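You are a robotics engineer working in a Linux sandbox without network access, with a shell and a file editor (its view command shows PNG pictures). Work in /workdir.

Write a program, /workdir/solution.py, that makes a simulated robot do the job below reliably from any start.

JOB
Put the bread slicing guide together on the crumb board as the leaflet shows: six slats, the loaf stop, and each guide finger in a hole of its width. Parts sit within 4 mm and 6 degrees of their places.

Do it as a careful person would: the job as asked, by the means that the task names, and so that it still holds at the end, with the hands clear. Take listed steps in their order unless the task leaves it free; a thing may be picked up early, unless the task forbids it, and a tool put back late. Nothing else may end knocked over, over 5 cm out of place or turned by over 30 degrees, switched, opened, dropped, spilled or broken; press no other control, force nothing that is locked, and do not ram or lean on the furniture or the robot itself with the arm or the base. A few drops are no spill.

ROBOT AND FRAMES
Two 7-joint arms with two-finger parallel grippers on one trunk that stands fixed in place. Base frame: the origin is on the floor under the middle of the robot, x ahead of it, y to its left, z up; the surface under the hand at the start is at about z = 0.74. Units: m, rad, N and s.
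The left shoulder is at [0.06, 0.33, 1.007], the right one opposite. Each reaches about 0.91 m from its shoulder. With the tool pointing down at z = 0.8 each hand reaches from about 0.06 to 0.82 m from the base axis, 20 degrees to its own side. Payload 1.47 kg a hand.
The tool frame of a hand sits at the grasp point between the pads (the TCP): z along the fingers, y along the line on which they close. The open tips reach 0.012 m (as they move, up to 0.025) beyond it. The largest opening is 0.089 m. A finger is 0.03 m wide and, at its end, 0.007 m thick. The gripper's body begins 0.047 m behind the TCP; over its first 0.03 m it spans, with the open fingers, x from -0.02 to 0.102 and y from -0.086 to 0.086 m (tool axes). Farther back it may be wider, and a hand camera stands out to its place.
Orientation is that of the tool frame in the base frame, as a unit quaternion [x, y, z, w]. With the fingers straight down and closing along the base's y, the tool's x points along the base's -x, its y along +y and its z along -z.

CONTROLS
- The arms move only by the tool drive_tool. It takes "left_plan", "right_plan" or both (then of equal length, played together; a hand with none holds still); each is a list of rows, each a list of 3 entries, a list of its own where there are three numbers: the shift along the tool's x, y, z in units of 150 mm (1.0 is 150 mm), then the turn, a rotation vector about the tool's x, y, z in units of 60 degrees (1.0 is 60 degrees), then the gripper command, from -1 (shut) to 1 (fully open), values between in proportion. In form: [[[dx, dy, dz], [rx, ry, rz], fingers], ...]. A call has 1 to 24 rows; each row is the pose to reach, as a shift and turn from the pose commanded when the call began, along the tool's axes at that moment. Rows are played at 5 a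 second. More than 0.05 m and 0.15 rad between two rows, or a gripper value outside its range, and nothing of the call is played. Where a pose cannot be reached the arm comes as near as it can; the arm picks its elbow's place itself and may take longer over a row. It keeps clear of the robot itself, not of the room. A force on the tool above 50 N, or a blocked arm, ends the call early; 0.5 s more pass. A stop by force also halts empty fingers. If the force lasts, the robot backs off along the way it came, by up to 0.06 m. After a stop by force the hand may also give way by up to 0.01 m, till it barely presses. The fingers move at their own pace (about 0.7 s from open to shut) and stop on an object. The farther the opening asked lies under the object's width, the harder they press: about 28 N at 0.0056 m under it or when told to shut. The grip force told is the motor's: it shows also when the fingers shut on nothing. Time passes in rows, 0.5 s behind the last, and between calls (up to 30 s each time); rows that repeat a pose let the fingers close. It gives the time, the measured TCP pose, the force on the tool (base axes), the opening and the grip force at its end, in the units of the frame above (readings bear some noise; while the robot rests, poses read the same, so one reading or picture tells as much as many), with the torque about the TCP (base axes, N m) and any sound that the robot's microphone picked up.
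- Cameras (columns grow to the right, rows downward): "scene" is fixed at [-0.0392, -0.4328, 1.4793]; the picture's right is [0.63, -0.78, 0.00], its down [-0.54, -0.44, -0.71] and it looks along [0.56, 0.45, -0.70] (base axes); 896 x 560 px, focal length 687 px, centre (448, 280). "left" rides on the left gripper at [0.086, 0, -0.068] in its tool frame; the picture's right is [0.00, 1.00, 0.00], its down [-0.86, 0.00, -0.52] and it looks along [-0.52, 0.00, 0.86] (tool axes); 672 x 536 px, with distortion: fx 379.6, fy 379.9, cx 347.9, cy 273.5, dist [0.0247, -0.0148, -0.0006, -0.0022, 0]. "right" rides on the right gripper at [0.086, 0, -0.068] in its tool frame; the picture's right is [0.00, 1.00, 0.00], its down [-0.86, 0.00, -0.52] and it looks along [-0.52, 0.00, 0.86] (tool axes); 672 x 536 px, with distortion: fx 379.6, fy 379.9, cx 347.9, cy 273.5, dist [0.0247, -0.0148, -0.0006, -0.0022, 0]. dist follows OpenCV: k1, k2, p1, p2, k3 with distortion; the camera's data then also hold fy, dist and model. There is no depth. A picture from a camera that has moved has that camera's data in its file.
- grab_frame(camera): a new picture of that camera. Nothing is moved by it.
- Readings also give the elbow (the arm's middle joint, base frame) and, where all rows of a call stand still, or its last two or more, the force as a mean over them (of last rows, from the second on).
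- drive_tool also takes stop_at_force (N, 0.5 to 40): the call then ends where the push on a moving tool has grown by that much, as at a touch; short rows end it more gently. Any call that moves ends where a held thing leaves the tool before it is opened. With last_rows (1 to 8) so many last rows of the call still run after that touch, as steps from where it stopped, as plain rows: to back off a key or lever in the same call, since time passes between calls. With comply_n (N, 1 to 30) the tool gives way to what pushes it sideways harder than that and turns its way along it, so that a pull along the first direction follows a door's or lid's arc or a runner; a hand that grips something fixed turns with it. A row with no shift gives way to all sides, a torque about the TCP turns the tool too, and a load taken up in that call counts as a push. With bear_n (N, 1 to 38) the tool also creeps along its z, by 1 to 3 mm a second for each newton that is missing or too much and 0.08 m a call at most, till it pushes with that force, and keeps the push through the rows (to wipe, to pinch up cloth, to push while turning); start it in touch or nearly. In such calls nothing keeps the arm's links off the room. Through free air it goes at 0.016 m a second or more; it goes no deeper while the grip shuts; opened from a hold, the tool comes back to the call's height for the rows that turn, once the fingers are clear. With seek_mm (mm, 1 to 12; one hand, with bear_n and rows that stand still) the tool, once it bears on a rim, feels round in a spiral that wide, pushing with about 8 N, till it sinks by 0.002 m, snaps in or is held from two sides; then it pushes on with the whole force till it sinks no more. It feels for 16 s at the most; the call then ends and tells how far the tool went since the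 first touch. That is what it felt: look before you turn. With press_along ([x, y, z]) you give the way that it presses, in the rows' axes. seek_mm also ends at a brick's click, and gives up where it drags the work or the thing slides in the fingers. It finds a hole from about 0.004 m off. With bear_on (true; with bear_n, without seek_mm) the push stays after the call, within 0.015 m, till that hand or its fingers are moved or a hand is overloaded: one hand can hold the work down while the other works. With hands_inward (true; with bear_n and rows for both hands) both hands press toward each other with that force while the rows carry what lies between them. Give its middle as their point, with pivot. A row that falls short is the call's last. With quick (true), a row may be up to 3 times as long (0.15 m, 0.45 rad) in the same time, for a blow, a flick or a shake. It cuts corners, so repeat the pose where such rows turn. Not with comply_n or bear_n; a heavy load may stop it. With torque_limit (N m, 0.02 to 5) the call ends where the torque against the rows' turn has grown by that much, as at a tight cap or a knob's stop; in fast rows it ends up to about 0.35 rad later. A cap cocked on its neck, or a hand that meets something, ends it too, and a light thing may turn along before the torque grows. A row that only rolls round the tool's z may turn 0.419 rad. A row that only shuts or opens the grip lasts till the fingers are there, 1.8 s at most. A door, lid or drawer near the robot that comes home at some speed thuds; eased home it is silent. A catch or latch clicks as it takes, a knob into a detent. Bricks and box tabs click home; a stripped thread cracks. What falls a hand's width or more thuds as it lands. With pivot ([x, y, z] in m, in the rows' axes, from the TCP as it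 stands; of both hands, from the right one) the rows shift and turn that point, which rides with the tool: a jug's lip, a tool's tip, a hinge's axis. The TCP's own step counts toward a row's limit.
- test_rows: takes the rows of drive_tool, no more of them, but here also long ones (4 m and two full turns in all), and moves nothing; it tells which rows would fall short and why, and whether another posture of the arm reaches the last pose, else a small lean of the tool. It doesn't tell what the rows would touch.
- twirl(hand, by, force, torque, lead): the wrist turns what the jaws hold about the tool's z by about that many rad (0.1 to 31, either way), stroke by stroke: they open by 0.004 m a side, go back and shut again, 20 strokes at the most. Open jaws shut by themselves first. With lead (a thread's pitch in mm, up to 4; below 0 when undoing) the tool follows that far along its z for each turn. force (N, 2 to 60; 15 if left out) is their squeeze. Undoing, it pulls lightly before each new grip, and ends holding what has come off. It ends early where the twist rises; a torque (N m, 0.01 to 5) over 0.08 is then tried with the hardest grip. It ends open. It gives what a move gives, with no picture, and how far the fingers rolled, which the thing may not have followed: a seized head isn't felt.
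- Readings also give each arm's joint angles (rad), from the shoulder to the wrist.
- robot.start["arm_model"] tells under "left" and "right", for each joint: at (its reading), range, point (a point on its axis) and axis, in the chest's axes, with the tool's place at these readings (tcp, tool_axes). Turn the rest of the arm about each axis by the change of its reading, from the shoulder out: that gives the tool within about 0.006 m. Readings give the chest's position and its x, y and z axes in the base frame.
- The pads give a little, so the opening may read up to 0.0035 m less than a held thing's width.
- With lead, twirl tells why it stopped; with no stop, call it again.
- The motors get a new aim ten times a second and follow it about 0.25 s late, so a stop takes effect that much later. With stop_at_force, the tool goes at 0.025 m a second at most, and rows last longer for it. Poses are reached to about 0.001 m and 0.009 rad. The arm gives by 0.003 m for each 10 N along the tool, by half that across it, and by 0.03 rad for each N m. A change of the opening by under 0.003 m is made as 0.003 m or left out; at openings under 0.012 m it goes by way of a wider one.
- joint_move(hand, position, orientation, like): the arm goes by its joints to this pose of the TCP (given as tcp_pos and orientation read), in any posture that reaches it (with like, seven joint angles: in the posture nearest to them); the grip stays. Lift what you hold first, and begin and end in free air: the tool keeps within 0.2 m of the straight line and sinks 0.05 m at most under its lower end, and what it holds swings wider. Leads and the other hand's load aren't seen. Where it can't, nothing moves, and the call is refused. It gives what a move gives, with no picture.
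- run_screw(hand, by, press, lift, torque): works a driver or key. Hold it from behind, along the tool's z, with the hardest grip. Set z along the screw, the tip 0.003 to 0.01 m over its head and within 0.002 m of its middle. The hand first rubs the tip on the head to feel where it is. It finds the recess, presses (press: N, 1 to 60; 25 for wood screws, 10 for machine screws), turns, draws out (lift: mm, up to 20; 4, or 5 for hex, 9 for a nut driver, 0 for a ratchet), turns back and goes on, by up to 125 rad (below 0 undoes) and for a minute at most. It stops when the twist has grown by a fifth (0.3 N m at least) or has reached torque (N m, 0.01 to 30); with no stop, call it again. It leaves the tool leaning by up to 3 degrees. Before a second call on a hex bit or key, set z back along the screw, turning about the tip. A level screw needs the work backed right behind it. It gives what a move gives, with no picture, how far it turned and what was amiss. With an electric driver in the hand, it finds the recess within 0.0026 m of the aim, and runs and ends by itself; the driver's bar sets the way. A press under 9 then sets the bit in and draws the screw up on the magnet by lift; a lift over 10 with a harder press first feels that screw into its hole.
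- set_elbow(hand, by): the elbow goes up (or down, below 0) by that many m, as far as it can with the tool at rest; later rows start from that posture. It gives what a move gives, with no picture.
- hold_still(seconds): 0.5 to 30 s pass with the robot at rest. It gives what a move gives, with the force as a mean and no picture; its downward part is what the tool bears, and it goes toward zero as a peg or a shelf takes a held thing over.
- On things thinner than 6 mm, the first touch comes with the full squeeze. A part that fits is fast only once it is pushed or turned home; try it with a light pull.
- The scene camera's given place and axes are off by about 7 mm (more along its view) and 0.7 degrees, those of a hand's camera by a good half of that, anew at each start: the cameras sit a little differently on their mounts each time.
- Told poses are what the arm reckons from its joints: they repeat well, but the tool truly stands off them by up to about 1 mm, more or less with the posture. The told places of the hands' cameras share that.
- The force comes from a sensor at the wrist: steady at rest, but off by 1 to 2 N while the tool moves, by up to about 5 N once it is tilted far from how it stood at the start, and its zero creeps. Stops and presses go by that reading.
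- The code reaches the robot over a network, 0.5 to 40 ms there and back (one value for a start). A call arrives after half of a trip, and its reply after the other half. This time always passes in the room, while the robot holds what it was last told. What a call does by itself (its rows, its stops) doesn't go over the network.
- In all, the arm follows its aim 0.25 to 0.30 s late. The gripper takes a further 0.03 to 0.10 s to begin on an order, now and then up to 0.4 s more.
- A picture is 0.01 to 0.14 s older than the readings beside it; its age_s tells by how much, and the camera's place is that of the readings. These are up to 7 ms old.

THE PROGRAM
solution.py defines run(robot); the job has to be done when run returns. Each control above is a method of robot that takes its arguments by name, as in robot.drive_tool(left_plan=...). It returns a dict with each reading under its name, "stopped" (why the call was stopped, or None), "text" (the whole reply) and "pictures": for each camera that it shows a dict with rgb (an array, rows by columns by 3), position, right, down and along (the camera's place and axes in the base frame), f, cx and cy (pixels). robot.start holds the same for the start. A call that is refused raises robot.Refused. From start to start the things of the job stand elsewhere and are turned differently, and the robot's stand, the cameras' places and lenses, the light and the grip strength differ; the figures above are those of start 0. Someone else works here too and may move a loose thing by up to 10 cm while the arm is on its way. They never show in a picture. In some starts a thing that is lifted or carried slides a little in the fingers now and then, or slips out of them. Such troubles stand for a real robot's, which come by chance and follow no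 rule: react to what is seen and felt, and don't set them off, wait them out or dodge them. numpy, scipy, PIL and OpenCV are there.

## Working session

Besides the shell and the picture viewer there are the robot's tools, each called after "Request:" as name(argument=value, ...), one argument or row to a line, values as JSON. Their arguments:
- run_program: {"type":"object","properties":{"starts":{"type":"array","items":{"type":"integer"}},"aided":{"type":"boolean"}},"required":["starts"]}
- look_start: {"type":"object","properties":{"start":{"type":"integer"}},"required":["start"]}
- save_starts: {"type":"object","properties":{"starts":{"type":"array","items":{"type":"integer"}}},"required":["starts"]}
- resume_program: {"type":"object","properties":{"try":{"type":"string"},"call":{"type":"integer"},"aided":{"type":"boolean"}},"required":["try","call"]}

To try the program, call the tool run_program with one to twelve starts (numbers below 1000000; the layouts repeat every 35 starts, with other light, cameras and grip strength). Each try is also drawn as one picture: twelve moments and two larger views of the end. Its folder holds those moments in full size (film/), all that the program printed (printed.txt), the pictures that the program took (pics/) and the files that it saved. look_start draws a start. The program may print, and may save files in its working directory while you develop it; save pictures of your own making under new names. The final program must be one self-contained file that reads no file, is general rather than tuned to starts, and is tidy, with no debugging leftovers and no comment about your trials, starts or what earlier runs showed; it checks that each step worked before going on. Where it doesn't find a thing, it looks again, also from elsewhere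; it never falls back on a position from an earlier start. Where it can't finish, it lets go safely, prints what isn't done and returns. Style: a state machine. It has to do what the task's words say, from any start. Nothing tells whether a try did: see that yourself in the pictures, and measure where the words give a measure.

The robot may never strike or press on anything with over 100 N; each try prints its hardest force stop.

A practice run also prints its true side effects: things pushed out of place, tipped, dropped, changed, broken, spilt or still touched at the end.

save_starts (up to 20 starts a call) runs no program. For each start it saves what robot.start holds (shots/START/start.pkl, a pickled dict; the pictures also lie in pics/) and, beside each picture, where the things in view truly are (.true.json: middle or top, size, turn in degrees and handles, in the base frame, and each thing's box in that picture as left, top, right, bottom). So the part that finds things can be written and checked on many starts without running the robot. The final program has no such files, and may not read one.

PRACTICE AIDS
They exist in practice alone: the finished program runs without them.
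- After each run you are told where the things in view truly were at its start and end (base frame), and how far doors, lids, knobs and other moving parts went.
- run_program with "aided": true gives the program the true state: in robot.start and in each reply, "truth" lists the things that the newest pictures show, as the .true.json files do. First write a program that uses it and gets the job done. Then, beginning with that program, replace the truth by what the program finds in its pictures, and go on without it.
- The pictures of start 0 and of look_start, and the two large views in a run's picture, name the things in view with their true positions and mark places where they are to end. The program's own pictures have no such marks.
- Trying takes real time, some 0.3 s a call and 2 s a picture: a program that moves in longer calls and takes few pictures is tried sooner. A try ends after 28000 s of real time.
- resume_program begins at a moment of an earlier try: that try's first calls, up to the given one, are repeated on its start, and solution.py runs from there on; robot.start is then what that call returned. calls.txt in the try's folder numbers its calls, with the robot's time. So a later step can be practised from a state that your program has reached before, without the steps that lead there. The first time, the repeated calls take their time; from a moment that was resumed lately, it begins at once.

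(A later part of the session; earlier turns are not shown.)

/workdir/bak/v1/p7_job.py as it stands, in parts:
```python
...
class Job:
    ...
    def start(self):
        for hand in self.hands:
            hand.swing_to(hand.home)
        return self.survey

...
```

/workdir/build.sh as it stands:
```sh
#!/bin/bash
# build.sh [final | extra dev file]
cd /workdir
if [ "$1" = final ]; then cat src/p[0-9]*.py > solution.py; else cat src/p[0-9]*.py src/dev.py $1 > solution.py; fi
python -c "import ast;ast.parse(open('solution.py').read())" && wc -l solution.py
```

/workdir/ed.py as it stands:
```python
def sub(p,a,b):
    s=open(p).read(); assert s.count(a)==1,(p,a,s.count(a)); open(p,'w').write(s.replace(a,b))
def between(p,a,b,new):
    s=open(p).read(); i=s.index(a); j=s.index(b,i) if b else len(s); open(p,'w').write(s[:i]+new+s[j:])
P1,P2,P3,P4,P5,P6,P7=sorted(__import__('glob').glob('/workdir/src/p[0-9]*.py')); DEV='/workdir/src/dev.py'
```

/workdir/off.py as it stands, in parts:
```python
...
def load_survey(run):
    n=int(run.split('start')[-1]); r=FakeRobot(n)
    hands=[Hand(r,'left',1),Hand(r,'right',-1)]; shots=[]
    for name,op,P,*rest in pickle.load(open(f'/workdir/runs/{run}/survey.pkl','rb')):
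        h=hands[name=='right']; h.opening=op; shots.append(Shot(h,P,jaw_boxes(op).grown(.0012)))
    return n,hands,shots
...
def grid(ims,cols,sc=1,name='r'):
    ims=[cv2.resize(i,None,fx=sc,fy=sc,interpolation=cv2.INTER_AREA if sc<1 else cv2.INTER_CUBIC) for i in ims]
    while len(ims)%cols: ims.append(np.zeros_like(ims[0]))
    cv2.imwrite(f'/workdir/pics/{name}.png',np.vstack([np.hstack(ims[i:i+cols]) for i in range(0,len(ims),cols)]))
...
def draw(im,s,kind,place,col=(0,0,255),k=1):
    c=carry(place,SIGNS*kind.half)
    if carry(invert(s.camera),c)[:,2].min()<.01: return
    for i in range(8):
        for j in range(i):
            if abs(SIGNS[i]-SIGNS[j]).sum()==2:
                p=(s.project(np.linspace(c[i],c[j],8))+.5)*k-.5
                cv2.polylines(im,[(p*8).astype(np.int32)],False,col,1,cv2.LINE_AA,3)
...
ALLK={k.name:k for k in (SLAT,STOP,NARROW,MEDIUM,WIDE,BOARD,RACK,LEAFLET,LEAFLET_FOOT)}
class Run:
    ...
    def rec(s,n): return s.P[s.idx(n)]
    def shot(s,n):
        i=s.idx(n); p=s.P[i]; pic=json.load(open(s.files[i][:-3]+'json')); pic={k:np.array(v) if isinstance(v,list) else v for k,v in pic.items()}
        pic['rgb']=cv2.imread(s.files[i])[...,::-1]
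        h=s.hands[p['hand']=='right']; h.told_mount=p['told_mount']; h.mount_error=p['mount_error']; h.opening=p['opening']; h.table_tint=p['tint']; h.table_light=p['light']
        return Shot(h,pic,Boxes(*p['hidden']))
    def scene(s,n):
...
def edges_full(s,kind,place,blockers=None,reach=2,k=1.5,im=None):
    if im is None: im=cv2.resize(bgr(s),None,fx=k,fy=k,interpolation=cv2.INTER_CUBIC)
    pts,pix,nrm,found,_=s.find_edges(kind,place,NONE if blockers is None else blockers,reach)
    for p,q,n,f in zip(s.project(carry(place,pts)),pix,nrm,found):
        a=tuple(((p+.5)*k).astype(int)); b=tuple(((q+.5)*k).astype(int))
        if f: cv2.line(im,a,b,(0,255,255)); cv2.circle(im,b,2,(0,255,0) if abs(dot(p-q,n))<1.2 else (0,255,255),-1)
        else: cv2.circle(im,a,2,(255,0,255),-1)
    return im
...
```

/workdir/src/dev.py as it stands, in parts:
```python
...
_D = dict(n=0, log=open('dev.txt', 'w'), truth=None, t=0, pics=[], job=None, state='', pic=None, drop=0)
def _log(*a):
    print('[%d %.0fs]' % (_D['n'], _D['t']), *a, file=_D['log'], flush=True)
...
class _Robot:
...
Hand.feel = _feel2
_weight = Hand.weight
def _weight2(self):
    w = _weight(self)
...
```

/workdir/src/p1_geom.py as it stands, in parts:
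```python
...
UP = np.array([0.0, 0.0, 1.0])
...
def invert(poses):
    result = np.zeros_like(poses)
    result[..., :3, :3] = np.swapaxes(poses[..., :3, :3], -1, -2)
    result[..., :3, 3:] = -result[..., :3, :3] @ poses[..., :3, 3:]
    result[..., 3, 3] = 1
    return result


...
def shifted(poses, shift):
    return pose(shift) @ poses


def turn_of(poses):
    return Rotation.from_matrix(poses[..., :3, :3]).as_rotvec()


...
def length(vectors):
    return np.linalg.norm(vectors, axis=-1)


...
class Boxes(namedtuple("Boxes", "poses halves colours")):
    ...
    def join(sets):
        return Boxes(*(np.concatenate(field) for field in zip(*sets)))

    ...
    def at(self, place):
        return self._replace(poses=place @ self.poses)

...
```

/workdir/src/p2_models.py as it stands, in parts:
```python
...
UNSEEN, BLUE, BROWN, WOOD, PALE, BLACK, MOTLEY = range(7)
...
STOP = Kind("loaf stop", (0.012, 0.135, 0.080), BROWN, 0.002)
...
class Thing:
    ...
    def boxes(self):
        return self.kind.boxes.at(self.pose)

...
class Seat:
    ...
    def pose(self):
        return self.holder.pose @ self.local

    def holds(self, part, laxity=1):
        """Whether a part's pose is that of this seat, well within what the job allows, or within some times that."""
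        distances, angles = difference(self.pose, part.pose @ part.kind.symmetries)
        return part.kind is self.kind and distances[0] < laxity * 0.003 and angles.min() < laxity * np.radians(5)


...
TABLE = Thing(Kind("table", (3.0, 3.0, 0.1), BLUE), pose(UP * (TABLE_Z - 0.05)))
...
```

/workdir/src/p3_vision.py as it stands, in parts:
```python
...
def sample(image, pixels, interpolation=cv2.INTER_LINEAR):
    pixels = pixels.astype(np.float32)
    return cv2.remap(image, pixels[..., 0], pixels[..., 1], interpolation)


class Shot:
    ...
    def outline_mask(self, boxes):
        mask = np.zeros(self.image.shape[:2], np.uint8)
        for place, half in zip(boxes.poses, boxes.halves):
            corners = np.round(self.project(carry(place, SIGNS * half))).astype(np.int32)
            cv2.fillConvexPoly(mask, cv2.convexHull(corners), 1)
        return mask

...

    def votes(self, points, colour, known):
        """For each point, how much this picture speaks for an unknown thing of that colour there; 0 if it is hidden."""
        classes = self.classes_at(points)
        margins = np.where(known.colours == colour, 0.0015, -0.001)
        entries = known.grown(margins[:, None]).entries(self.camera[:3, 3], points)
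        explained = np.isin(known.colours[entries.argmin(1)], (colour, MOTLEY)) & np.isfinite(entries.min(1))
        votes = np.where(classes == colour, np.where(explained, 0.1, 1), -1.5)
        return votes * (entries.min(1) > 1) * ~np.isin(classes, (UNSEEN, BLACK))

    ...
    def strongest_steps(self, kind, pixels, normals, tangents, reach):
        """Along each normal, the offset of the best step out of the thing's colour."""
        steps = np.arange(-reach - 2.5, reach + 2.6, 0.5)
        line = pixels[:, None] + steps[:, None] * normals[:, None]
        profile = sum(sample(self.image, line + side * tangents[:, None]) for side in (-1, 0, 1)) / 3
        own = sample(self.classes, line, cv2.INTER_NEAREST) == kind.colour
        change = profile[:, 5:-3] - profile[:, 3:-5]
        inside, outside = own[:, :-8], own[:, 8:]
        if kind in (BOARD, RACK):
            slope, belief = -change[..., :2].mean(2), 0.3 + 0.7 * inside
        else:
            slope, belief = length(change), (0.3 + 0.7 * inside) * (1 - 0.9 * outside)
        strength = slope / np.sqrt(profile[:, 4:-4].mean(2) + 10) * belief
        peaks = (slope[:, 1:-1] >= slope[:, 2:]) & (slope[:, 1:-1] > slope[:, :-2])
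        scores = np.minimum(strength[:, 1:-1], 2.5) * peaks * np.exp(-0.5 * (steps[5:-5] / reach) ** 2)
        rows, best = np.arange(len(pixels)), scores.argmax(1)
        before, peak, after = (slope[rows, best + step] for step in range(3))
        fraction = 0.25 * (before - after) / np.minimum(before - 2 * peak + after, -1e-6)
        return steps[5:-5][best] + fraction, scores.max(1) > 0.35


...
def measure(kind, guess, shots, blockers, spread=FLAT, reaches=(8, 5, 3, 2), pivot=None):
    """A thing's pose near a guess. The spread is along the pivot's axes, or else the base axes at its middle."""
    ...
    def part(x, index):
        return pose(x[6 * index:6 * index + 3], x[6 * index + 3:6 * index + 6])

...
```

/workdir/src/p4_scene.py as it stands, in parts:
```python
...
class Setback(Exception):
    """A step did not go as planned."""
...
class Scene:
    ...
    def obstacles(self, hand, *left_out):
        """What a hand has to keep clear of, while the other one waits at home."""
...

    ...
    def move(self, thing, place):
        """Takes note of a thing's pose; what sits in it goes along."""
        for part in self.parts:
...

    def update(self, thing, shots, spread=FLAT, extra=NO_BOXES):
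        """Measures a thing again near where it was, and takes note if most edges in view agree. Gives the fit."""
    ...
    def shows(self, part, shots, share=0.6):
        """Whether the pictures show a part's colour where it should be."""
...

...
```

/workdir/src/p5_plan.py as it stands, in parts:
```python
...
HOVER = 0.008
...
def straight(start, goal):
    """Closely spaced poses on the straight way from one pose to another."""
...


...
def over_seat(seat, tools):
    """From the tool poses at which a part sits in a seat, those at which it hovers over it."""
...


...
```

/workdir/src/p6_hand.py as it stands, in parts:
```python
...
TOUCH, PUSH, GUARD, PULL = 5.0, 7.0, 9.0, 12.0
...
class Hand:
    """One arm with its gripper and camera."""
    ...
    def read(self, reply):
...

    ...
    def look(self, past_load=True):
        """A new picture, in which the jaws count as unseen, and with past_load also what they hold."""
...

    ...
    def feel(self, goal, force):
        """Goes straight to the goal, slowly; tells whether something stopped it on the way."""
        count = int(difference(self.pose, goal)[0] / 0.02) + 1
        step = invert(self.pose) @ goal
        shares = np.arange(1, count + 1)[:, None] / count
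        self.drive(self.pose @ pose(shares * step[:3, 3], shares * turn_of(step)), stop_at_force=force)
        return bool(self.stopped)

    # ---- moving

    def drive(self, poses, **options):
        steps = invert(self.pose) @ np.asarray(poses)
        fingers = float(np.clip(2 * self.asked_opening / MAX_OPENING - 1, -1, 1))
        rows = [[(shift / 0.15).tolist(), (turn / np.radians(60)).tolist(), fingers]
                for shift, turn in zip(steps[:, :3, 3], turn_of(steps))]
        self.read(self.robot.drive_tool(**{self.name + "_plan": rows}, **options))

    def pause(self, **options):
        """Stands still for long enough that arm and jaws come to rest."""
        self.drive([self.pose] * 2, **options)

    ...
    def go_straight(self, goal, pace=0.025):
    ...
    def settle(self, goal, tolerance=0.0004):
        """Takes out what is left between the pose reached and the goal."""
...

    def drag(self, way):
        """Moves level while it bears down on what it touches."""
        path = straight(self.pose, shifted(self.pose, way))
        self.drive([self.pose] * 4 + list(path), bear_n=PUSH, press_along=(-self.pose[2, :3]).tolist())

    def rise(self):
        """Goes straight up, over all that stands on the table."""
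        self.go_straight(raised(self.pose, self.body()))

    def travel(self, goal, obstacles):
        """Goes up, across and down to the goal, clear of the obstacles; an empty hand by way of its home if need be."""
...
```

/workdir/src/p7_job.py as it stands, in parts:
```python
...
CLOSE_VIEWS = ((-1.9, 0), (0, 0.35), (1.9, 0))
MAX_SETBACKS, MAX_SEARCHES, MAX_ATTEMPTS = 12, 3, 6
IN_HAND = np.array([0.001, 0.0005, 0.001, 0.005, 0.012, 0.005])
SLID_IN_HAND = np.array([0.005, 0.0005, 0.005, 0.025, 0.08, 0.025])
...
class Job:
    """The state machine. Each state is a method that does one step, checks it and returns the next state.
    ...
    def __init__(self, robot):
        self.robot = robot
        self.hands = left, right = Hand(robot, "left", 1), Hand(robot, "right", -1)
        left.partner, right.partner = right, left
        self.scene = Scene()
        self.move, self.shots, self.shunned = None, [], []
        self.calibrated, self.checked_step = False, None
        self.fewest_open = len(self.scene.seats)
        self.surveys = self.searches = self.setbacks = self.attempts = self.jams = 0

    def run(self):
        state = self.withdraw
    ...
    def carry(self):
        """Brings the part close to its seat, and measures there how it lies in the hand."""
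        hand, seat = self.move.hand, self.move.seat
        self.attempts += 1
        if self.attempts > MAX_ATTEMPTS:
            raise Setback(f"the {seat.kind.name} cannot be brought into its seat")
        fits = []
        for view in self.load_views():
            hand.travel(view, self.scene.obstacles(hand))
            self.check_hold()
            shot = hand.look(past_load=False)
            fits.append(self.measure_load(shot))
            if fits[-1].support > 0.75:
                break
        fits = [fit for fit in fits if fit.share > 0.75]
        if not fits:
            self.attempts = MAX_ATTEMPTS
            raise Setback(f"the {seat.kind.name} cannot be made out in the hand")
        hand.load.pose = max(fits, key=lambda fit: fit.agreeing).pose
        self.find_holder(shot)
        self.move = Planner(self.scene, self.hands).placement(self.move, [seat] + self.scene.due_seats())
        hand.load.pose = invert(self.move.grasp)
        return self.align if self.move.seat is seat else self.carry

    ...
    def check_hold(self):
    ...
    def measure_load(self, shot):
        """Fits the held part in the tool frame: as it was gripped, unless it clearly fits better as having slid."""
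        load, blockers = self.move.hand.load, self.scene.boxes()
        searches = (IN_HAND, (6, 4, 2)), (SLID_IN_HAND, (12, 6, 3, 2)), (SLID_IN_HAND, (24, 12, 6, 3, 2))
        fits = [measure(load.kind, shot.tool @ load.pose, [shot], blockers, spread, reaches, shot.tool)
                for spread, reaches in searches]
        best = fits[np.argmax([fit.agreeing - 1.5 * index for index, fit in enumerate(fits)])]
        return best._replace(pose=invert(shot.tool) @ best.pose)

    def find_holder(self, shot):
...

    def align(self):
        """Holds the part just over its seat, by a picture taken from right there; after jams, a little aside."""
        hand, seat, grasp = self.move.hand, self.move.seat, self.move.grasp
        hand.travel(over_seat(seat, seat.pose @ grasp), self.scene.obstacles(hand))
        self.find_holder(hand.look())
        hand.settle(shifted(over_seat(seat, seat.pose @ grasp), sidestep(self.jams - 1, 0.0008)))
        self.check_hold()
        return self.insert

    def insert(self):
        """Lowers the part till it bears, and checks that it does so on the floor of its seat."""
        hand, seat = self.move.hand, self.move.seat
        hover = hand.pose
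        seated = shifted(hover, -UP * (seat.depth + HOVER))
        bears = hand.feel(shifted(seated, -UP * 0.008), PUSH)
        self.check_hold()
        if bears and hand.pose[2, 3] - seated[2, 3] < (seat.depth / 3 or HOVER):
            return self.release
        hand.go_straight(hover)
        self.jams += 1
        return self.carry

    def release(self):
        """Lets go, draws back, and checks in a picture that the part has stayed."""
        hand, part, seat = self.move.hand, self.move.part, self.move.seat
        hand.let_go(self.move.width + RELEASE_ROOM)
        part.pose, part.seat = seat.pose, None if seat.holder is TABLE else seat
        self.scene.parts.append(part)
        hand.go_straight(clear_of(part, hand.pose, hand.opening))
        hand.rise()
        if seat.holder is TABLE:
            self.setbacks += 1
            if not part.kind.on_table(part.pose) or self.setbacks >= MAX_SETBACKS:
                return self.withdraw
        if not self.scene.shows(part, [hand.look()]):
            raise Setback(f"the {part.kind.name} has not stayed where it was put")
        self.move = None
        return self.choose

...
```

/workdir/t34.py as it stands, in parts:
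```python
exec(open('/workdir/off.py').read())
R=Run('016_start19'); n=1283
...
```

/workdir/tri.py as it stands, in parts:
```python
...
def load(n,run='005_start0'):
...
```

```bash
cd /workdir; grep -l "seek_mm" runs/*/solution.py | head; cat jams.py | head -30; grep -n "feel: off goal\|choose.*loaf" runs/021_start36/dev.txt | sed -n 12,22p | cut -c1-150; sed -n 392,397p runs/021_start36/calls.txt
```

```text
import re,sys,glob,numpy as np
H={}
for f in sorted(glob.glob(f'runs/{sys.argv[1]}_start*/dev.txt')):
    cur=None; st=None
    L=open(f).read().split('\n')
    for i,l in enumerate(L):
        if 'choose' in l and ' at ' in l: cur=l.split(') ')[1].split(' at ')[0]
        m=re.search(r'feel: off goal \[(.*?)\] force \[(.*?)\]',l)
        if m and 'insert' in L[i+1]+L[min(i+2,len(L)-1)]+L[min(i+3,len(L)-1)]:
            v=np.array(m.group(1).split(),float); H.setdefault(cur.split(' ',1)[1],[]).append(v[2])
            if v[2]>7 or v[2]<1.5: print(f[5:-8],l.split()[0],cur,v,m.group(2))
for k,v in H.items(): print(k,len(v),np.percentile(v,[0,10,50,90,100]).round(1))
230:[313 427s]   feel: off goal [-1.2  0.4  7.7] force [0.1 0.7 0.1] width 24.0
239:[372 504s] choose (0.9) left loaf stop [0.803, 0.082, 0.78] up[-0.0, -0.0, -1.0] -> step 3 [-119.0, 0.0, 2] lean 20 cost 1.08 open 32 grasp [-0.  
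260:[396 544s]   feel: off goal [-0.3 -0.9 25.6] force [-2.2 -0.1 -1.1] width 12.0
273:[407 557s]   feel: off goal [-0.3  0.1 26.7] force [-0.8 -0.1 -0.2] width 12.0
286:[416 568s]   feel: off goal [-0.5 -0.2 26.1] force [-0.4 -0.3 -1. ] width 12.0
299:[427 581s]   feel: off goal [-0.9  0.9 28. ] force [-0.7 -0.1 -0.9] width 12.0
312:[438 594s]   feel: off goal [ 0.6 -0.1 26. ] force [ 0.2  0.2 -1.1] width 12.0
325:[449 608s]   feel: off goal [-0.1  0.5 22.3] force [ 0.3  0.  -1. ] width 12.0
329:[454 625s]   feel: off goal [ 0.2  -0.3  51.92] force [ 0.1 -0.5 -0.9] width 12.0
335:[510 705s] choose (0.2) left loaf stop [0.522, 0.08, 0.78] up[-0.0, -0.0, 1.0] -> step 3 [-119.0, 0.0, 2] lean 0 cost 0.12 open 32 grasp [ 0.    0
356:[537 746s]   feel: off goal [ 0.1 -0.5 28. ] force [-0.4 -0.6 -1.1] width 12.0
392 540.1 s grab_frame
393 541.1 s drive_tool
394 542.0 s drive_tool
395 543.0 s drive_tool
396 544.4 s drive_tool
397 545.4 s drive_tool
```

```bash
cd /workdir && cat > exp2.py <<'E'
def run(robot):
    r = _Robot(robot); r.start = dict(r.start)
    r.start['pictures'] = {c: robot.grab_frame(camera=c)['pictures'][c] for c in ('left', 'right')}
    r.start.update({k: v for k, v in robot.hold_still(seconds=0.5).items() if k != 'pictures'})
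    job = _D['job'] = Job(r)
    hand = min(job.hands, key=lambda h: h.pose[2, 3]); hand.asked_opening = 0
    depth = DEPTH; hover = hand.pose; seated = shifted(hover, -UP * (depth + HOVER))
    def tell(what):
        L = _D['last']; print(what, 'off seated', (hand.pose - seated)[:3, 3] * 1e3, 'turn', np.degrees(turn_of(invert(hover) @ hand.pose)), 'force', L[hand.name + '_force'], 't', L['time'], '|', L['stopped'], '|', L['text'].split('\n')[-1][:300])
        T = robot.grab_frame(camera=hand.name).get('truth', [])
        print('   ', [(t['name'], t['centre'], t.get('tilt'), t.get('yaw')) for t in T if t['name'] == 'crumb board' or length(np.array(t['centre']) - hand.pose[:3, 3]) < .065 and t['centre'][2] > ZMIN])
    hand.feel(shifted(seated, -UP * 0.008), PUSH); tell('feel')
    hand.drive([hand.pose] * 2, bear_n=SEEK_N, seek_mm=SEEK_MM, press_along=(-hand.pose[2, :3]).tolist()); tell('seek')
    hand.pause(); tell('pause')
E
cp exp2.py x.py; echo "DEPTH, ZMIN, SEEK_N, SEEK_MM = 0.022, 0.78, 7, 3" >> x.py; ./build.sh x.py
```

```text
2051 solution.py
```

Request:
resume_program(
  try="021_start36",
  call=395,
  aided=true,
)

```text
start 36: the program ran to its end; ended at 550 s after 9 calls; force stops 0; side effects: guide stop is still touched; picture: runs/022_start36/film.png
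truly, at the start (base frame, m): crumb board middle [0.645, 0.173, 0.756], turned -86.0 degrees; board slat middle [0.477, 0.178, 0.746], turned 38.0 degrees; board slat middle [0.568, -0.105, 0.746], turned -4.0 degrees; board slat middle [0.458, 0.4, 0.746], turned 170.0 degrees; board slat middle [0.478, 0.026, 0.746], turned 146.0 degrees; board slat middle [0.543, 0.404, 0.746], turned 9.0 degrees; board slat middle [0.554, -0.219, 0.746], turned -91.0 degrees; loaf stop middle [0.803, 0.082, 0.78], turned 11.0 degrees; narrow guide finger middle [0.755, -0.131, 0.798], turned -95.0 degrees; narrow guide finger middle [0.704, -0.067, 0.798], turned -95.0 degrees; medium guide finger middle [0.76, -0.072, 0.798], turned -95.0 degrees; medium guide finger middle [0.75, -0.191, 0.798], turned -95.0 degrees; wide guide finger middle [0.694, -0.186, 0.798], turned -95.0 degrees; wide guide finger middle [0.699, -0.126, 0.798], turned -95.0 degrees; narrow guide finger middle [0.633, 0.421, 0.798], turned -78.0 degrees; narrow guide finger middle [0.687, 0.432, 0.798], turned -78.0 degrees
truly, at the end (base frame, m): crumb board middle [0.644, 0.173, 0.756], turned -86.0 degrees; board slat middle [0.644, 0.183, 0.766], turned 94.0 degrees; board slat middle [0.641, 0.222, 0.766], turned 94.0 degrees; board slat middle [0.65, 0.105, 0.766], turned -86.0 degrees; board slat middle [0.639, 0.26, 0.766], turned 94.0 degrees; board slat middle [0.647, 0.144, 0.766], turned 94.0 degrees; board slat middle [0.653, 0.066, 0.766], turned -86.0 degrees; loaf stop middle [0.636, 0.291, 0.79], turned 94.0 degrees; narrow guide finger middle [0.755, -0.131, 0.798], turned -95.0 degrees; narrow guide finger middle [0.704, -0.067, 0.798], turned -95.0 degrees; medium guide finger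 middle [0.76, -0.072, 0.798], turned -95.0 degrees; medium guide finger middle [0.75, -0.191, 0.798], turned -95.0 degrees; wide guide finger middle [0.694, -0.186, 0.798], turned -95.0 degrees; wide guide finger middle [0.699, -0.126, 0.798], turned -95.0 degrees; narrow guide finger middle [0.633, 0.421, 0.798], turned -78.0 degrees; narrow guide finger middle [0.687, 0.432, 0.798], turned -78.0 degrees
feel off seated [-0.1 -0.6 18.6] turn [ 0.08 -0.12 -0.45] force [-0.4, -0.1, -0.9] t 545.5 | stopped in row 2 (left hand): the force on the tool changed by as much as was asked; the commanded pose now lies on the row's line, as far along as the tool got | stopped in row 2 (left hand): the force on the tool changed by as much as was asked; the commanded pose now lies on the row's line, as far along as the tool got
    [('crumb board', [0.645, 0.173, 0.756], 0, -86.0), ('loaf stop', [0.636, 0.291, 0.809], 1, 94.0)]
seek off seated [ 0.  -0.3 -0.8] turn [-0.08  0.8  -0.37] force [0.0, -0.6, 0.1] t 549.0 | stopped in row 2 (left hand): it sank and bears again, or is held from two sides; the commanded pose is now the measured one | stopped in row 2 (left hand): it sank and bears again, or is held from two sides; the commanded pose is now the measured one
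    [('crumb board', [0.644, 0.173, 0.756], 0, -86.0), ('loaf stop', [0.636, 0.291, 0.79], 0, 94.0)]
pause off seated [ 0.1 -0.2 -0.8] turn [-0.08  0.8  -0.37] force [0.4, -0.5, -0.6] t 550.0 | None | chest axes: [[1.0, 0.0, 0.0], [0.0, 1.0, 0.0], [0.0, 0.0, 1.0]]
    [('crumb board', [0.644, 0.173, 0.756], 0, -86.0), ('loaf stop', [0.636, 0.291, 0.79], 0, 94.0)]
```

Request:
resume_program(
  try="021_start62",
  call=360,
  aided=true,
)

```text
start 62: the program ran to its end; ended at 516 s after 9 calls; force stops 0; side effects: guide stop is still touched; picture: runs/023_start62/film.png
truly, at the start (base frame, m): crumb board middle [0.595, 0.053, 0.756], turned -122.0 degrees; board slat middle [0.472, 0.42, 0.746], turned 171.0 degrees; board slat middle [0.499, -0.343, 0.746], turned -172.0 degrees; board slat middle [0.544, 0.353, 0.746], turned 2.0 degrees; board slat middle [0.555, -0.198, 0.746], turned 3.0 degrees; board slat middle [0.596, 0.318, 0.746], turned -1.0 degrees; board slat middle [0.636, -0.268, 0.746], turned 10.0 degrees; loaf stop middle [0.778, -0.024, 0.78], turned -2.0 degrees; narrow guide finger middle [0.786, -0.223, 0.798], turned -89.0 degrees; narrow guide finger middle [0.729, -0.164, 0.798], turned -89.0 degrees; medium guide finger middle [0.785, -0.163, 0.798], turned -89.0 degrees; medium guide finger middle [0.788, -0.283, 0.798], turned -89.0 degrees; wide guide finger middle [0.732, -0.284, 0.798], turned -89.0 degrees; wide guide finger middle [0.73, -0.224, 0.798], turned -89.0 degrees; narrow guide finger middle [0.655, 0.276, 0.798], turned -94.0 degrees; narrow guide finger middle [0.711, 0.272, 0.798], turned -94.0 degrees
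truly, at the end (base frame, m): crumb board middle [0.595, 0.054, 0.756], turned -122.0 degrees; board slat middle [0.642, 0.128, 0.766], turned 58.0 degrees; board slat middle [0.601, 0.062, 0.766], turned -122.0 degrees; board slat middle [0.539, -0.037, 0.766], turned 58.0 degrees; board slat middle [0.559, -0.004, 0.766], turned 58.0 degrees; board slat middle [0.622, 0.095, 0.766], turned 58.0 degrees; board slat middle [0.58, 0.029, 0.766], turned -122.0 degrees; loaf stop middle [0.659, 0.153, 0.8], turned 57.0 degrees; narrow guide finger middle [0.786, -0.223, 0.798], turned -89.0 degrees; narrow guide finger middle [0.729, -0.164, 0.798], turned -89.0 degrees; medium guide finger middle [0.785, -0.163, 0.798], turned -89.0 degrees; medium guide finger middle [0.788, -0.283, 0.798], turned -89.0 degrees; wide guide finger middle [0.732, -0.284, 0.798], turned -89.0 degrees; wide guide finger middle [0.73, -0.224, 0.798], turned -89.0 degrees; narrow guide finger middle [0.655, 0.276, 0.798], turned -94.0 degrees; narrow guide finger middle [0.711, 0.272, 0.798], turned -94.0 degrees
feel off seated [-0.4  0.8  9.3] turn [ 0.1   0.26 -0.03] force [-0.8, 0.1, 0.9] t 497.9 | stopped in row 2 (left hand): the force on the tool changed by as much as was asked; the commanded pose now lies on the row's line, as far along as the tool got | stopped in row 2 (left hand): the force on the tool changed by as much as was asked; the commanded pose now lies on the row's line, as far along as the tool got
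    [('crumb board', [0.595, 0.053, 0.756], 0, -122.0), ('loaf stop', [0.661, 0.152, 0.8], 11, 58.0)]
seek off seated [-1.4  1.4  7.8] turn [-0.48  0.18  0.43] force [2.1, 1.2, 3.3] t 515.1 | None | chest axes: [[1.0, 0.0, 0.0], [0.0, 1.0, 0.0], [0.0, 0.0, 1.0]]
    [('crumb board', [0.595, 0.054, 0.756], 0, -122.0), ('loaf stop', [0.659, 0.153, 0.8], 11, 57.0)]
pause off seated [-1.4  1.5  7.7] turn [-0.52  0.23  0.27] force [1.5, 0.0, 3.3] t 516.0 | None | chest axes: [[1.0, 0.0, 0.0001], [0.0, 1.0, 0.0], [-0.0001, 0.0, 1.0]]
    [('crumb board', [0.595, 0.054, 0.756], 0, -122.0), ('loaf stop', [0.659, 0.153, 0.8], 11, 57.0)]
```

Request:
resume_program(
  try="021_start54",
  call=379,
  aided=true,
)

```text
start 54: the program ran to its end; ended at 546 s after 9 calls; force stops 0; side effects: guide stop is still touched; picture: runs/024_start54/film.png
truly, at the start (base frame, m): crumb board middle [0.616, 0.003, 0.756], turned -92.0 degrees; board slat middle [0.485, 0.135, 0.746], turned -174.0 degrees; board slat middle [0.461, -0.162, 0.746], turned -169.0 degrees; board slat middle [0.501, 0.325, 0.746], turned -162.0 degrees; board slat middle [0.524, -0.286, 0.746], turned 2.0 degrees; board slat middle [0.592, 0.322, 0.746], turned -162.0 degrees; board slat middle [0.57, -0.311, 0.746], turned 1.0 degrees; loaf stop middle [0.795, -0.036, 0.78], turned 13.0 degrees; narrow guide finger middle [0.72, -0.324, 0.798], turned -86.0 degrees; narrow guide finger middle [0.66, -0.268, 0.798], turned -86.0 degrees; medium guide finger middle [0.716, -0.265, 0.798], turned -86.0 degrees; medium guide finger middle [0.724, -0.384, 0.798], turned -86.0 degrees; wide guide finger middle [0.668, -0.388, 0.798], turned -86.0 degrees; wide guide finger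 middle [0.664, -0.328, 0.798], turned -86.0 degrees; narrow guide finger middle [0.748, 0.197, 0.798], turned -78.0 degrees; narrow guide finger middle [0.802, 0.209, 0.798], turned -78.0 degrees
truly, at the end (base frame, m): crumb board middle [0.616, 0.003, 0.756], turned -92.0 degrees; board slat middle [0.613, -0.103, 0.766], turned -92.0 degrees; board slat middle [0.618, 0.052, 0.766], turned 88.0 degrees; board slat middle [0.619, 0.091, 0.766], turned -92.0 degrees; board slat middle [0.616, 0.014, 0.766], turned -92.0 degrees; board slat middle [0.616, -0.026, 0.766], turned -91.0 degrees; board slat middle [0.614, -0.065, 0.766], turned 88.0 degrees; loaf stop middle [0.607, 0.122, 0.801], turned 88.0 degrees; narrow guide finger middle [0.72, -0.324, 0.798], turned -86.0 degrees; narrow guide finger middle [0.66, -0.268, 0.798], turned -86.0 degrees; medium guide finger middle [0.716, -0.265, 0.798], turned -86.0 degrees; medium guide finger middle [0.724, -0.384, 0.798], turned -86.0 degrees; wide guide finger middle [0.668, -0.388, 0.798], turned -86.0 degrees; wide guide finger middle [0.664, -0.328, 0.798], turned -86.0 degrees; narrow guide finger middle [0.748, 0.197, 0.798], turned -78.0 degrees; narrow guide finger middle [0.802, 0.209, 0.798], turned -78.0 degrees
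feel off seated [ 0.5  0.3 22.9] turn [-0.11  0.   -0.3 ] force [-1.0, -0.6, -0.7] t 527.4 | stopped in row 1 (left hand): the force on the tool changed by as much as was asked; the commanded pose now lies on the row's line, as far along as the tool got | stopped in row 1 (left hand): the force on the tool changed by as much as was asked; the commanded pose now lies on the row's line, as far along as the tool got
    [('crumb board', [0.616, 0.003, 0.756], 0, -92.0), ('loaf stop', [0.61, 0.123, 0.81], 3, 89.0)]
seek off seated [ 2.5 -0.3 13.5] turn [-0.35  0.52 -0.04] force [-1.5, 0.2, 6.4] t 544.7 | None | chest axes: [[1.0, 0.0, 0.0002], [0.0, 1.0, 0.0], [-0.0002, 0.0, 1.0]]
    [('crumb board', [0.616, 0.003, 0.756], 0, -92.0), ('loaf stop', [0.607, 0.122, 0.801], 12, 88.0)]
pause off seated [ 2.5 -0.3 13.5] turn [-0.35  0.52 -0.04] force [-1.5, 0.3, 5.8] t 545.7 | None | chest axes: [[1.0, 0.0, 0.0001], [0.0, 1.0, 0.0], [-0.0001, 0.0, 1.0]]
    [('crumb board', [0.616, 0.003, 0.756], 0, -92.0), ('loaf stop', [0.607, 0.122, 0.801], 12, 88.0)]
```

```bash
cd /workdir && cat > t35.py <<'E'
exec(open('/workdir/off.py').read())
ims=[]
for run,ns in (('021_start54',(373,384)),('021_start62',(354,398)),('021_start36',(400,442))):
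    R=Run(run)
    for n in ns:
        s=R.shot(n); r=R.rec(n); sc=R.scene(n); L=r['load'][1]
        f=measure(STOP,s.tool@L,[s],sc.boxes(),SLID_IN_HAND,(12,6,3,2),s.tool)
        im=edges_full(s,STOP,f.pose,sc.boxes(),2,1); draw(im,s,STOP,f.pose); ims.append(im)
grid(ims,3,0.8)
E
python t35.py
```

```text
(no output)
```

View /workdir/pics/r.png

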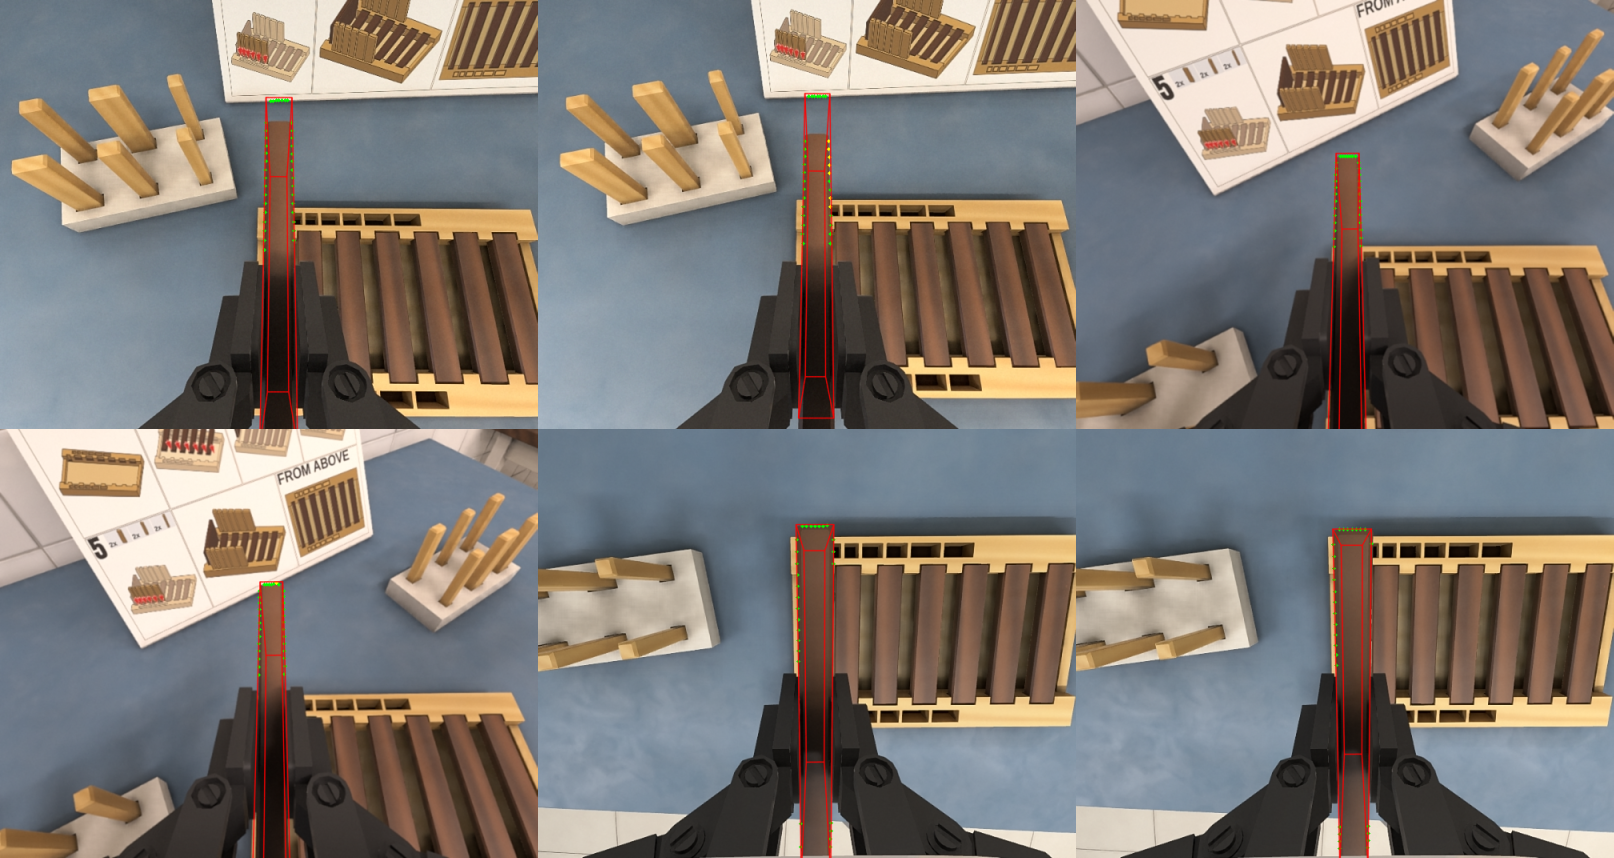

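```bash
cd /workdir && cat > t36.py <<'E'
# in-hand fits against truth: python t36.py OUT RUNGLOB...
exec(open('/workdir/off.py').read())
import os
rows=[]
for d in sorted(sum((glob.glob('/workdir/runs/'+g) for g in sys.argv[2:]),[])):
    run=os.path.basename(d); R=Run(run); L=open(d+'/dev.txt').read()
    prev=None
    for p in R.P:
        if p['state']=='approach': jam=0
        if p['state']=='align': jam+=1
        if p['state']!='carry' or not p['load'] or not p['truth']: continue
        kind=ALLK[p['load'][0]]; s=R.shot(p['n']); sc=R.scene(p['n']); guess=s.tool@p['load'][1]
        T=[t for t in p['truth'] if t['name'].replace('board slat','slat')==kind.name and length(guess[:3,3]-t['centre'])<.025]
        if not T: continue
        t=min(T,key=lambda t:length(guess[:3,3]-t['centre'])); b=sc.boxes(); o=[]
        for sp,re_ in ((IN_HAND,(6,4,2)),(SLID_IN_HAND,(12,6,3,2)),(SLID_IN_HAND,(24,12,6,3,2))):
            f=measure(kind,guess,[s],b,sp,re_,s.tool)
            o.append((f.agreeing,f.sought,(f.pose[:3,3]-t['centre'])@s.tool[:3,:3]*1e3,np.degrees(np.arccos(np.abs(f.pose[2,:3]).max().clip(0,1)))))
        rows.append((run,p['n'],kind.name,jam,t.get('tilt'),o))
pickle.dump(rows,open(sys.argv[1],'wb'))
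E
cat > t37.py <<'E'
import pickle,sys,numpy as np
for f in sys.argv[1:]:
    rows=pickle.load(open(f,'rb')); print(f,len(rows))
    for kind in ('slat','loaf stop','finger'):
        for jam in (0,1):
            rs=[r for r in rows if kind in r[2] and (r[3]>0)==jam]; out=[]
            for name,pen in (('now',[0,1.5,3]),('wide',[99,0,1.5])):
                B=[(r,r[5][np.argmax([o[0]-p for o,p in zip(r[5],pen)])]) for r in rs]
                ok=[(r,b) for r,b in B if b[0]/max(b[1],1)>.75]
                e=np.array([np.linalg.norm(b[2]) for r,b in ok]); te=np.array([abs(b[3]-r[4]) for r,b in ok])
                out.append('%s ok %d err50/90/max %s tilt %s'%(name,len(ok),np.percentile(e,[50,90,100]).round(1),np.percentile(te,[50,90,100]).round(1)))
            print(' ',kind,'jam' if jam else 'first',len(rs),'|',' | '.join(out))
E
export OMP_NUM_THREADS=1; time python t36.py a.pkl '021_*' '015_*' && python - <<'E'
from ed import *
sub(P3,'''        own = sample(self.classes, line, cv2.INTER_NEAREST) == kind.colour
        change = profile[:, 5:-3] - profile[:, 3:-5]
        inside, outside = own[:, :-8], own[:, 8:]
''','''        classes = sample(self.classes, line, cv2.INTER_NEAREST)
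        change = profile[:, 5:-3] - profile[:, 3:-5]
        inside, outside = classes[:, :-8] == kind.colour, classes[:, 8:] == kind.colour
''')
sub(P3,"slope, belief = length(change), (0.3 + 0.7 * inside) * (1 - 0.9 * outside)","slope, belief = length(change), (0.3 + 0.7 * inside) * (1 - 0.9 * outside) * (classes[:, :-8] != BLUE)")
E
python t36.py b.pkl '021_*' '015_*'; python t37.py a.pkl b.pkl
```

```text
a.pkl 482
  slat first 144 | now ok 144 err50/90/max [0.8 1.3 2.7] tilt [  0.4   0.8 177.6] | wide ok 143 err50/90/max [0.8 1.4 2.7] tilt [  0.5   0.9 177.3]
  slat jam 46 | now ok 45 err50/90/max [0.7 1.6 2.7] tilt [0.6 1.4 3.3] | wide ok 45 err50/90/max [0.7 1.6 2.7] tilt [0.6 1.3 1.9]
  loaf stop first 27 | now ok 27 err50/90/max [0.9 1.6 9.6] tilt [0.3 0.7 1.6] | wide ok 27 err50/90/max [1.1 1.9 9.6] tilt [0.4 0.6 1.6]
  loaf stop jam 23 | now ok 19 err50/90/max [0.9 3.  3.5] tilt [0.8 3.8 9.6] | wide ok 19 err50/90/max [1.2 3.  4. ] tilt [0.7 3.5 7.9]
  finger first 222 | now ok 219 err50/90/max [1.  1.7 5.1] tilt [  0.4   0.7 179.6] | wide ok 219 err50/90/max [1.2 2.8 5.1] tilt [  0.5   0.9 179.6]
  finger jam 20 | now ok 20 err50/90/max [2.5 4.2 4.8] tilt [0.5 1.6 1.7] | wide ok 20 err50/90/max [2.9 4.4 4.9] tilt [0.6 1.6 1.6]
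b.pkl 482
  slat first 144 | now ok 144 err50/90/max [0.8 1.3 2.7] tilt [  0.4   0.8 177.6] | wide ok 143 err50/90/max [0.8 1.4 2.7] tilt [  0.5   0.9 177.3]
  slat jam 46 | now ok 45 err50/90/max [0.7 1.6 2.7] tilt [0.6 1.4 3.3] | wide ok 45 err50/90/max [0.7 1.6 2.7] tilt [0.4 1.3 1.9]
  loaf stop first 27 | now ok 27 err50/90/max [0.9 1.6 9.7] tilt [0.3 0.7 1.6] | wide ok 27 err50/90/max [1.1 1.9 9.7] tilt [0.4 0.6 1.6]
  loaf stop jam 23 | now ok 19 err50/90/max [0.9 3.  3.5] tilt [0.8 3.8 9.6] | wide ok 19 err50/90/max [1.2 3.  4. ] tilt [0.7 3.5 7.9]
  finger first 222 | now ok 219 err50/90/max [1.  1.7 5.1] tilt [  0.4   0.7 179.6] | wide ok 219 err50/90/max [1.2 2.8 5.1] tilt [  0.5   0.9 179.6]
  finger jam 20 | now ok 20 err50/90/max [2.5 4.2 4.8] tilt [0.5 1.6 1.7] | wide ok 20 err50/90/max [2.9 4.4 4.9] tilt [0.6 1.6 1.6]
real	0m33.774s
user	0m30.375s
sys	0m1.748s
```

```bash
cd /workdir && cp bak/v5/p3_vision.py src/ && python - <<'E'
from ed import *
sub(P3,'''    def votes(self, points, colour, known):
''','''    def sees_through(self, boxes):
        """The share of their outline, short of its rim, in which the table shows."""
        inner = cv2.erode(self.outline_mask(boxes), np.ones((7, 7), np.uint8)) > 0
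        return np.sum(self.classes[inner] == BLUE) / max(inner.sum(), 1)

    def votes(self, points, colour, known):
''')
s=open('t36.py').read().replace(".clip(0,1)))))",".clip(0,1))),s.sees_through(kind.boxes.at(f.pose))))"); open('t36.py','w').write(s)
E
export OMP_NUM_THREADS=1; python t36.py b.pkl '021_*' '015_*' '016_*'; python - <<'E'
import pickle,numpy as np
rows=pickle.load(open('/workdir/b.pkl','rb')); print(len(rows))
X=[(o[4],np.linalg.norm(o[2]),r[0],r[1],r[2],i,o[0]/max(o[1],1)) for r in rows for i,o in enumerate(r[5]) if o[0]/max(o[1],1)>.75]
print(np.percentile([x[0] for x in X],[50,90,99,100]))
for x in sorted(X,reverse=True)[:14]: print(np.round(x[:2],3),x[2:6],round(x[6],2))
print('worst'); 
for x in sorted(X,key=lambda x:-x[1])[:10]: print(np.round(x[:2],3),x[2:6],round(x[6],2))
E
```

```text
779
[0.         0.00485057 0.01754839 0.08938011]
[0.089 7.448] ('016_start1', 1886, 'narrow guide finger', 0) 0.78
[0.061 4.208] ('015_start27', 664, 'narrow guide finger', 0) 0.78
[0.046 7.694] ('016_start1', 1886, 'narrow guide finger', 2) 0.88
[0.043 9.607] ('021_start54', 373, 'loaf stop', 1) 0.92
[0.043 9.61 ] ('021_start54', 373, 'loaf stop', 2) 0.92
[0.032 2.438] ('016_start2', 1570, 'wide guide finger', 0) 0.79
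[0.028 2.804] ('015_start27', 662, 'narrow guide finger', 1) 0.82
[0.028 2.785] ('015_start27', 662, 'narrow guide finger', 2) 0.82
[0.028 2.107] ('016_start19', 2546, 'wide guide finger', 0) 0.79
[0.026 7.248] ('016_start1', 1882, 'narrow guide finger', 1) 1.0
[0.025 7.178] ('016_start1', 1882, 'narrow guide finger', 0) 1.0
[0.022 2.704] ('015_start27', 691, 'narrow guide finger', 1) 0.88
[0.022 2.68 ] ('015_start27', 691, 'narrow guide finger', 2) 0.88
[0.021 4.762] ('015_start27', 693, 'narrow guide finger', 0) 0.88
worst
[0.043 9.61 ] ('021_start54', 373, 'loaf stop', 2) 0.92
[0.043 9.607] ('021_start54', 373, 'loaf stop', 1) 0.92
[0.    7.976] ('016_start5', 300, 'slat', 2) 0.83
[0.046 7.694] ('016_start1', 1886, 'narrow guide finger', 2) 0.88
[0.089 7.448] ('016_start1', 1886, 'narrow guide finger', 0) 0.78
[0.026 7.248] ('016_start1', 1882, 'narrow guide finger', 1) 1.0
[0.025 7.178] ('016_start1', 1882, 'narrow guide finger', 0) 1.0
[0.    6.763] ('016_start1', 1886, 'narrow guide finger', 1) 1.0
[0.    5.682] ('015_start7', 570, 'wide guide finger', 0) 0.8
[0.    5.639] ('015_start27', 664, 'narrow guide finger', 2) 0.76
```

```bash
cd /workdir && python - <<'E'
from ed import *
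sub(P6,'''    # ---- moving

''','''    def seek(self):
        """Bears down with its load and feels round in a spiral for an opening to sink into."""
        self.bear([self.pose] * 2, seek_mm=3)

    # ---- moving

''')
sub(P6,'''    def pause(self, **options):
''','''    def bear(self, poses, **options):
        """Drives while it bears straight down on what it touches."""
        self.drive(poses, bear_n=PUSH, press_along=(-self.pose[2, :3]).tolist(), **options)

    def pause(self, **options):
''')
between(P6,"    def drag(self, way):","    def rise(self):",'''    def drag(self, way):
        self.bear([self.pose] * 4 + list(straight(self.pose, shifted(self.pose, way))))

''')
sub(P7,"MAX_SETBACKS, MAX_SEARCHES, MAX_ATTEMPTS = 12, 3, 6","MAX_SETBACKS, MAX_SEARCHES, MAX_ATTEMPTS = 14, 3, 4\nMAX_PROUD = 0.004")
sub(P7,"self.attempts = self.jams = 0\n\n    def run","self.attempts = 0\n\n    def run")
sub(P7,"self.attempts = self.jams = 0","self.attempts = 0")
sub(P7,'''        best = fits[np.argmax([fit.agreeing - 1.5 * index''','''        doubts = [10 * shot.sees_through(load.kind.boxes.at(fit.pose)) for fit in fits]
        fits = [fit._replace(agreeing=fit.agreeing * (1 - doubt)) for fit, doubt in zip(fits, doubts)]
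        best = fits[np.argmax([fit.agreeing - 1.5 * index''')
between(P7,"    def align(self):","    def release(self):",'''    def align(self):
        """Holds the part just over its seat, by a picture taken from right there."""
        hand, seat, grasp = self.move.hand, self.move.seat, self.move.grasp
        hand.travel(over_seat(seat, seat.pose @ grasp), self.scene.obstacles(hand))
        self.find_holder(hand.look())
        hand.settle(over_seat(seat, seat.pose @ grasp))
        self.check_hold()
        return self.insert

    def insert(self):
        """Lowers the part till it bears, eases it off a rim, and checks that it has reached the floor of its seat."""
        hand, seat = self.move.hand, self.move.seat
        hover = hand.pose
        seated = shifted(hover, -UP * (seat.depth + HOVER))
        highest = seated[2, 3] + (HOVER if seat.holder is TABLE else MAX_PROUD)
        bears = hand.feel(shifted(seated, -UP * 0.008), PUSH)
        if bears and hand.holds() and hand.pose[2, 3] > highest and seat.holder is not TABLE:
            hand.seek()
        self.check_hold()
        if not bears or hand.pose[2, 3] > highest:
            hand.go_straight(hover)
            raise Setback(f"the {seat.kind.name} did not go home")
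        return self.release

''')
sub(P7,'''            self.attempts += 1
            return self.carry
        if hand.holds():''','''            return self.carry
        if hand.holds():''')
sub(DEV,"_weight = Hand.weight\n",'''_seek = Hand.seek
def _seek2(self):
    p = self.pose; t = _D['t']; _seek(self); L = _D['last']
    _log('  seek', _D['job'].move.part.kind.name, (self.pose - p)[:3, 3] * 1e3, 'force', np.array(L[self.name + '_force']), '%.0fs' % (_D['t'] - t))
Hand.seek = _seek2
_weight = Hand.weight
''')
open('aim.py','w').write('''_settle = Hand.settle
def _settle2(self, goal, *a):
    """Practice only: aims a first attempt somewhat aside, to exercise the seek."""
    if _D['state'] == 'align' and _D['job'].attempts == 1:
        t = _D['rng'].uniform(0, 7); e = _D['rng'].uniform(.001, .0025) * np.array([np.cos(t), np.sin(t), 0]); goal = shifted(goal, e); _log('  DEV AIM', e * 1e3)
    _settle(self, goal, *a)
Hand.settle = _settle2
''')
E
grep -n "jams\|sidestep" src/p*.py; awk 'length>120{print FILENAME":"FNR": "$0}' src/p[0-9]*.py; grep -h "feel: off goal" runs/021*/dev.txt runs/015*/dev.txt | sed 's/.*off goal \[//; s/\].*//' | awk '{printf "%d\n", $3+0.5}' | sort -n | uniq -c | head -14 | tr '\n' ';'; ./build.sh aim.py
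```

```text
src/p7_job.py:13:def sidestep(count, size):
src/p7_job.py:58:            for x, y in SURVEY_SPOTS + sidestep(self.surveys, 0.04)[:2]:
src/p7_job.py:72:                view = hand.view_of(spot, turn + sidestep(self.surveys - 1, 0.4)[0], lean)
     15 6;    115 7;    234 8;     82 9;     11 10;      8 11;      5 12;      2 13;      7 14;      4 15;      7 16;     15 17;      3 18;      4 19;2063 solution.py
```

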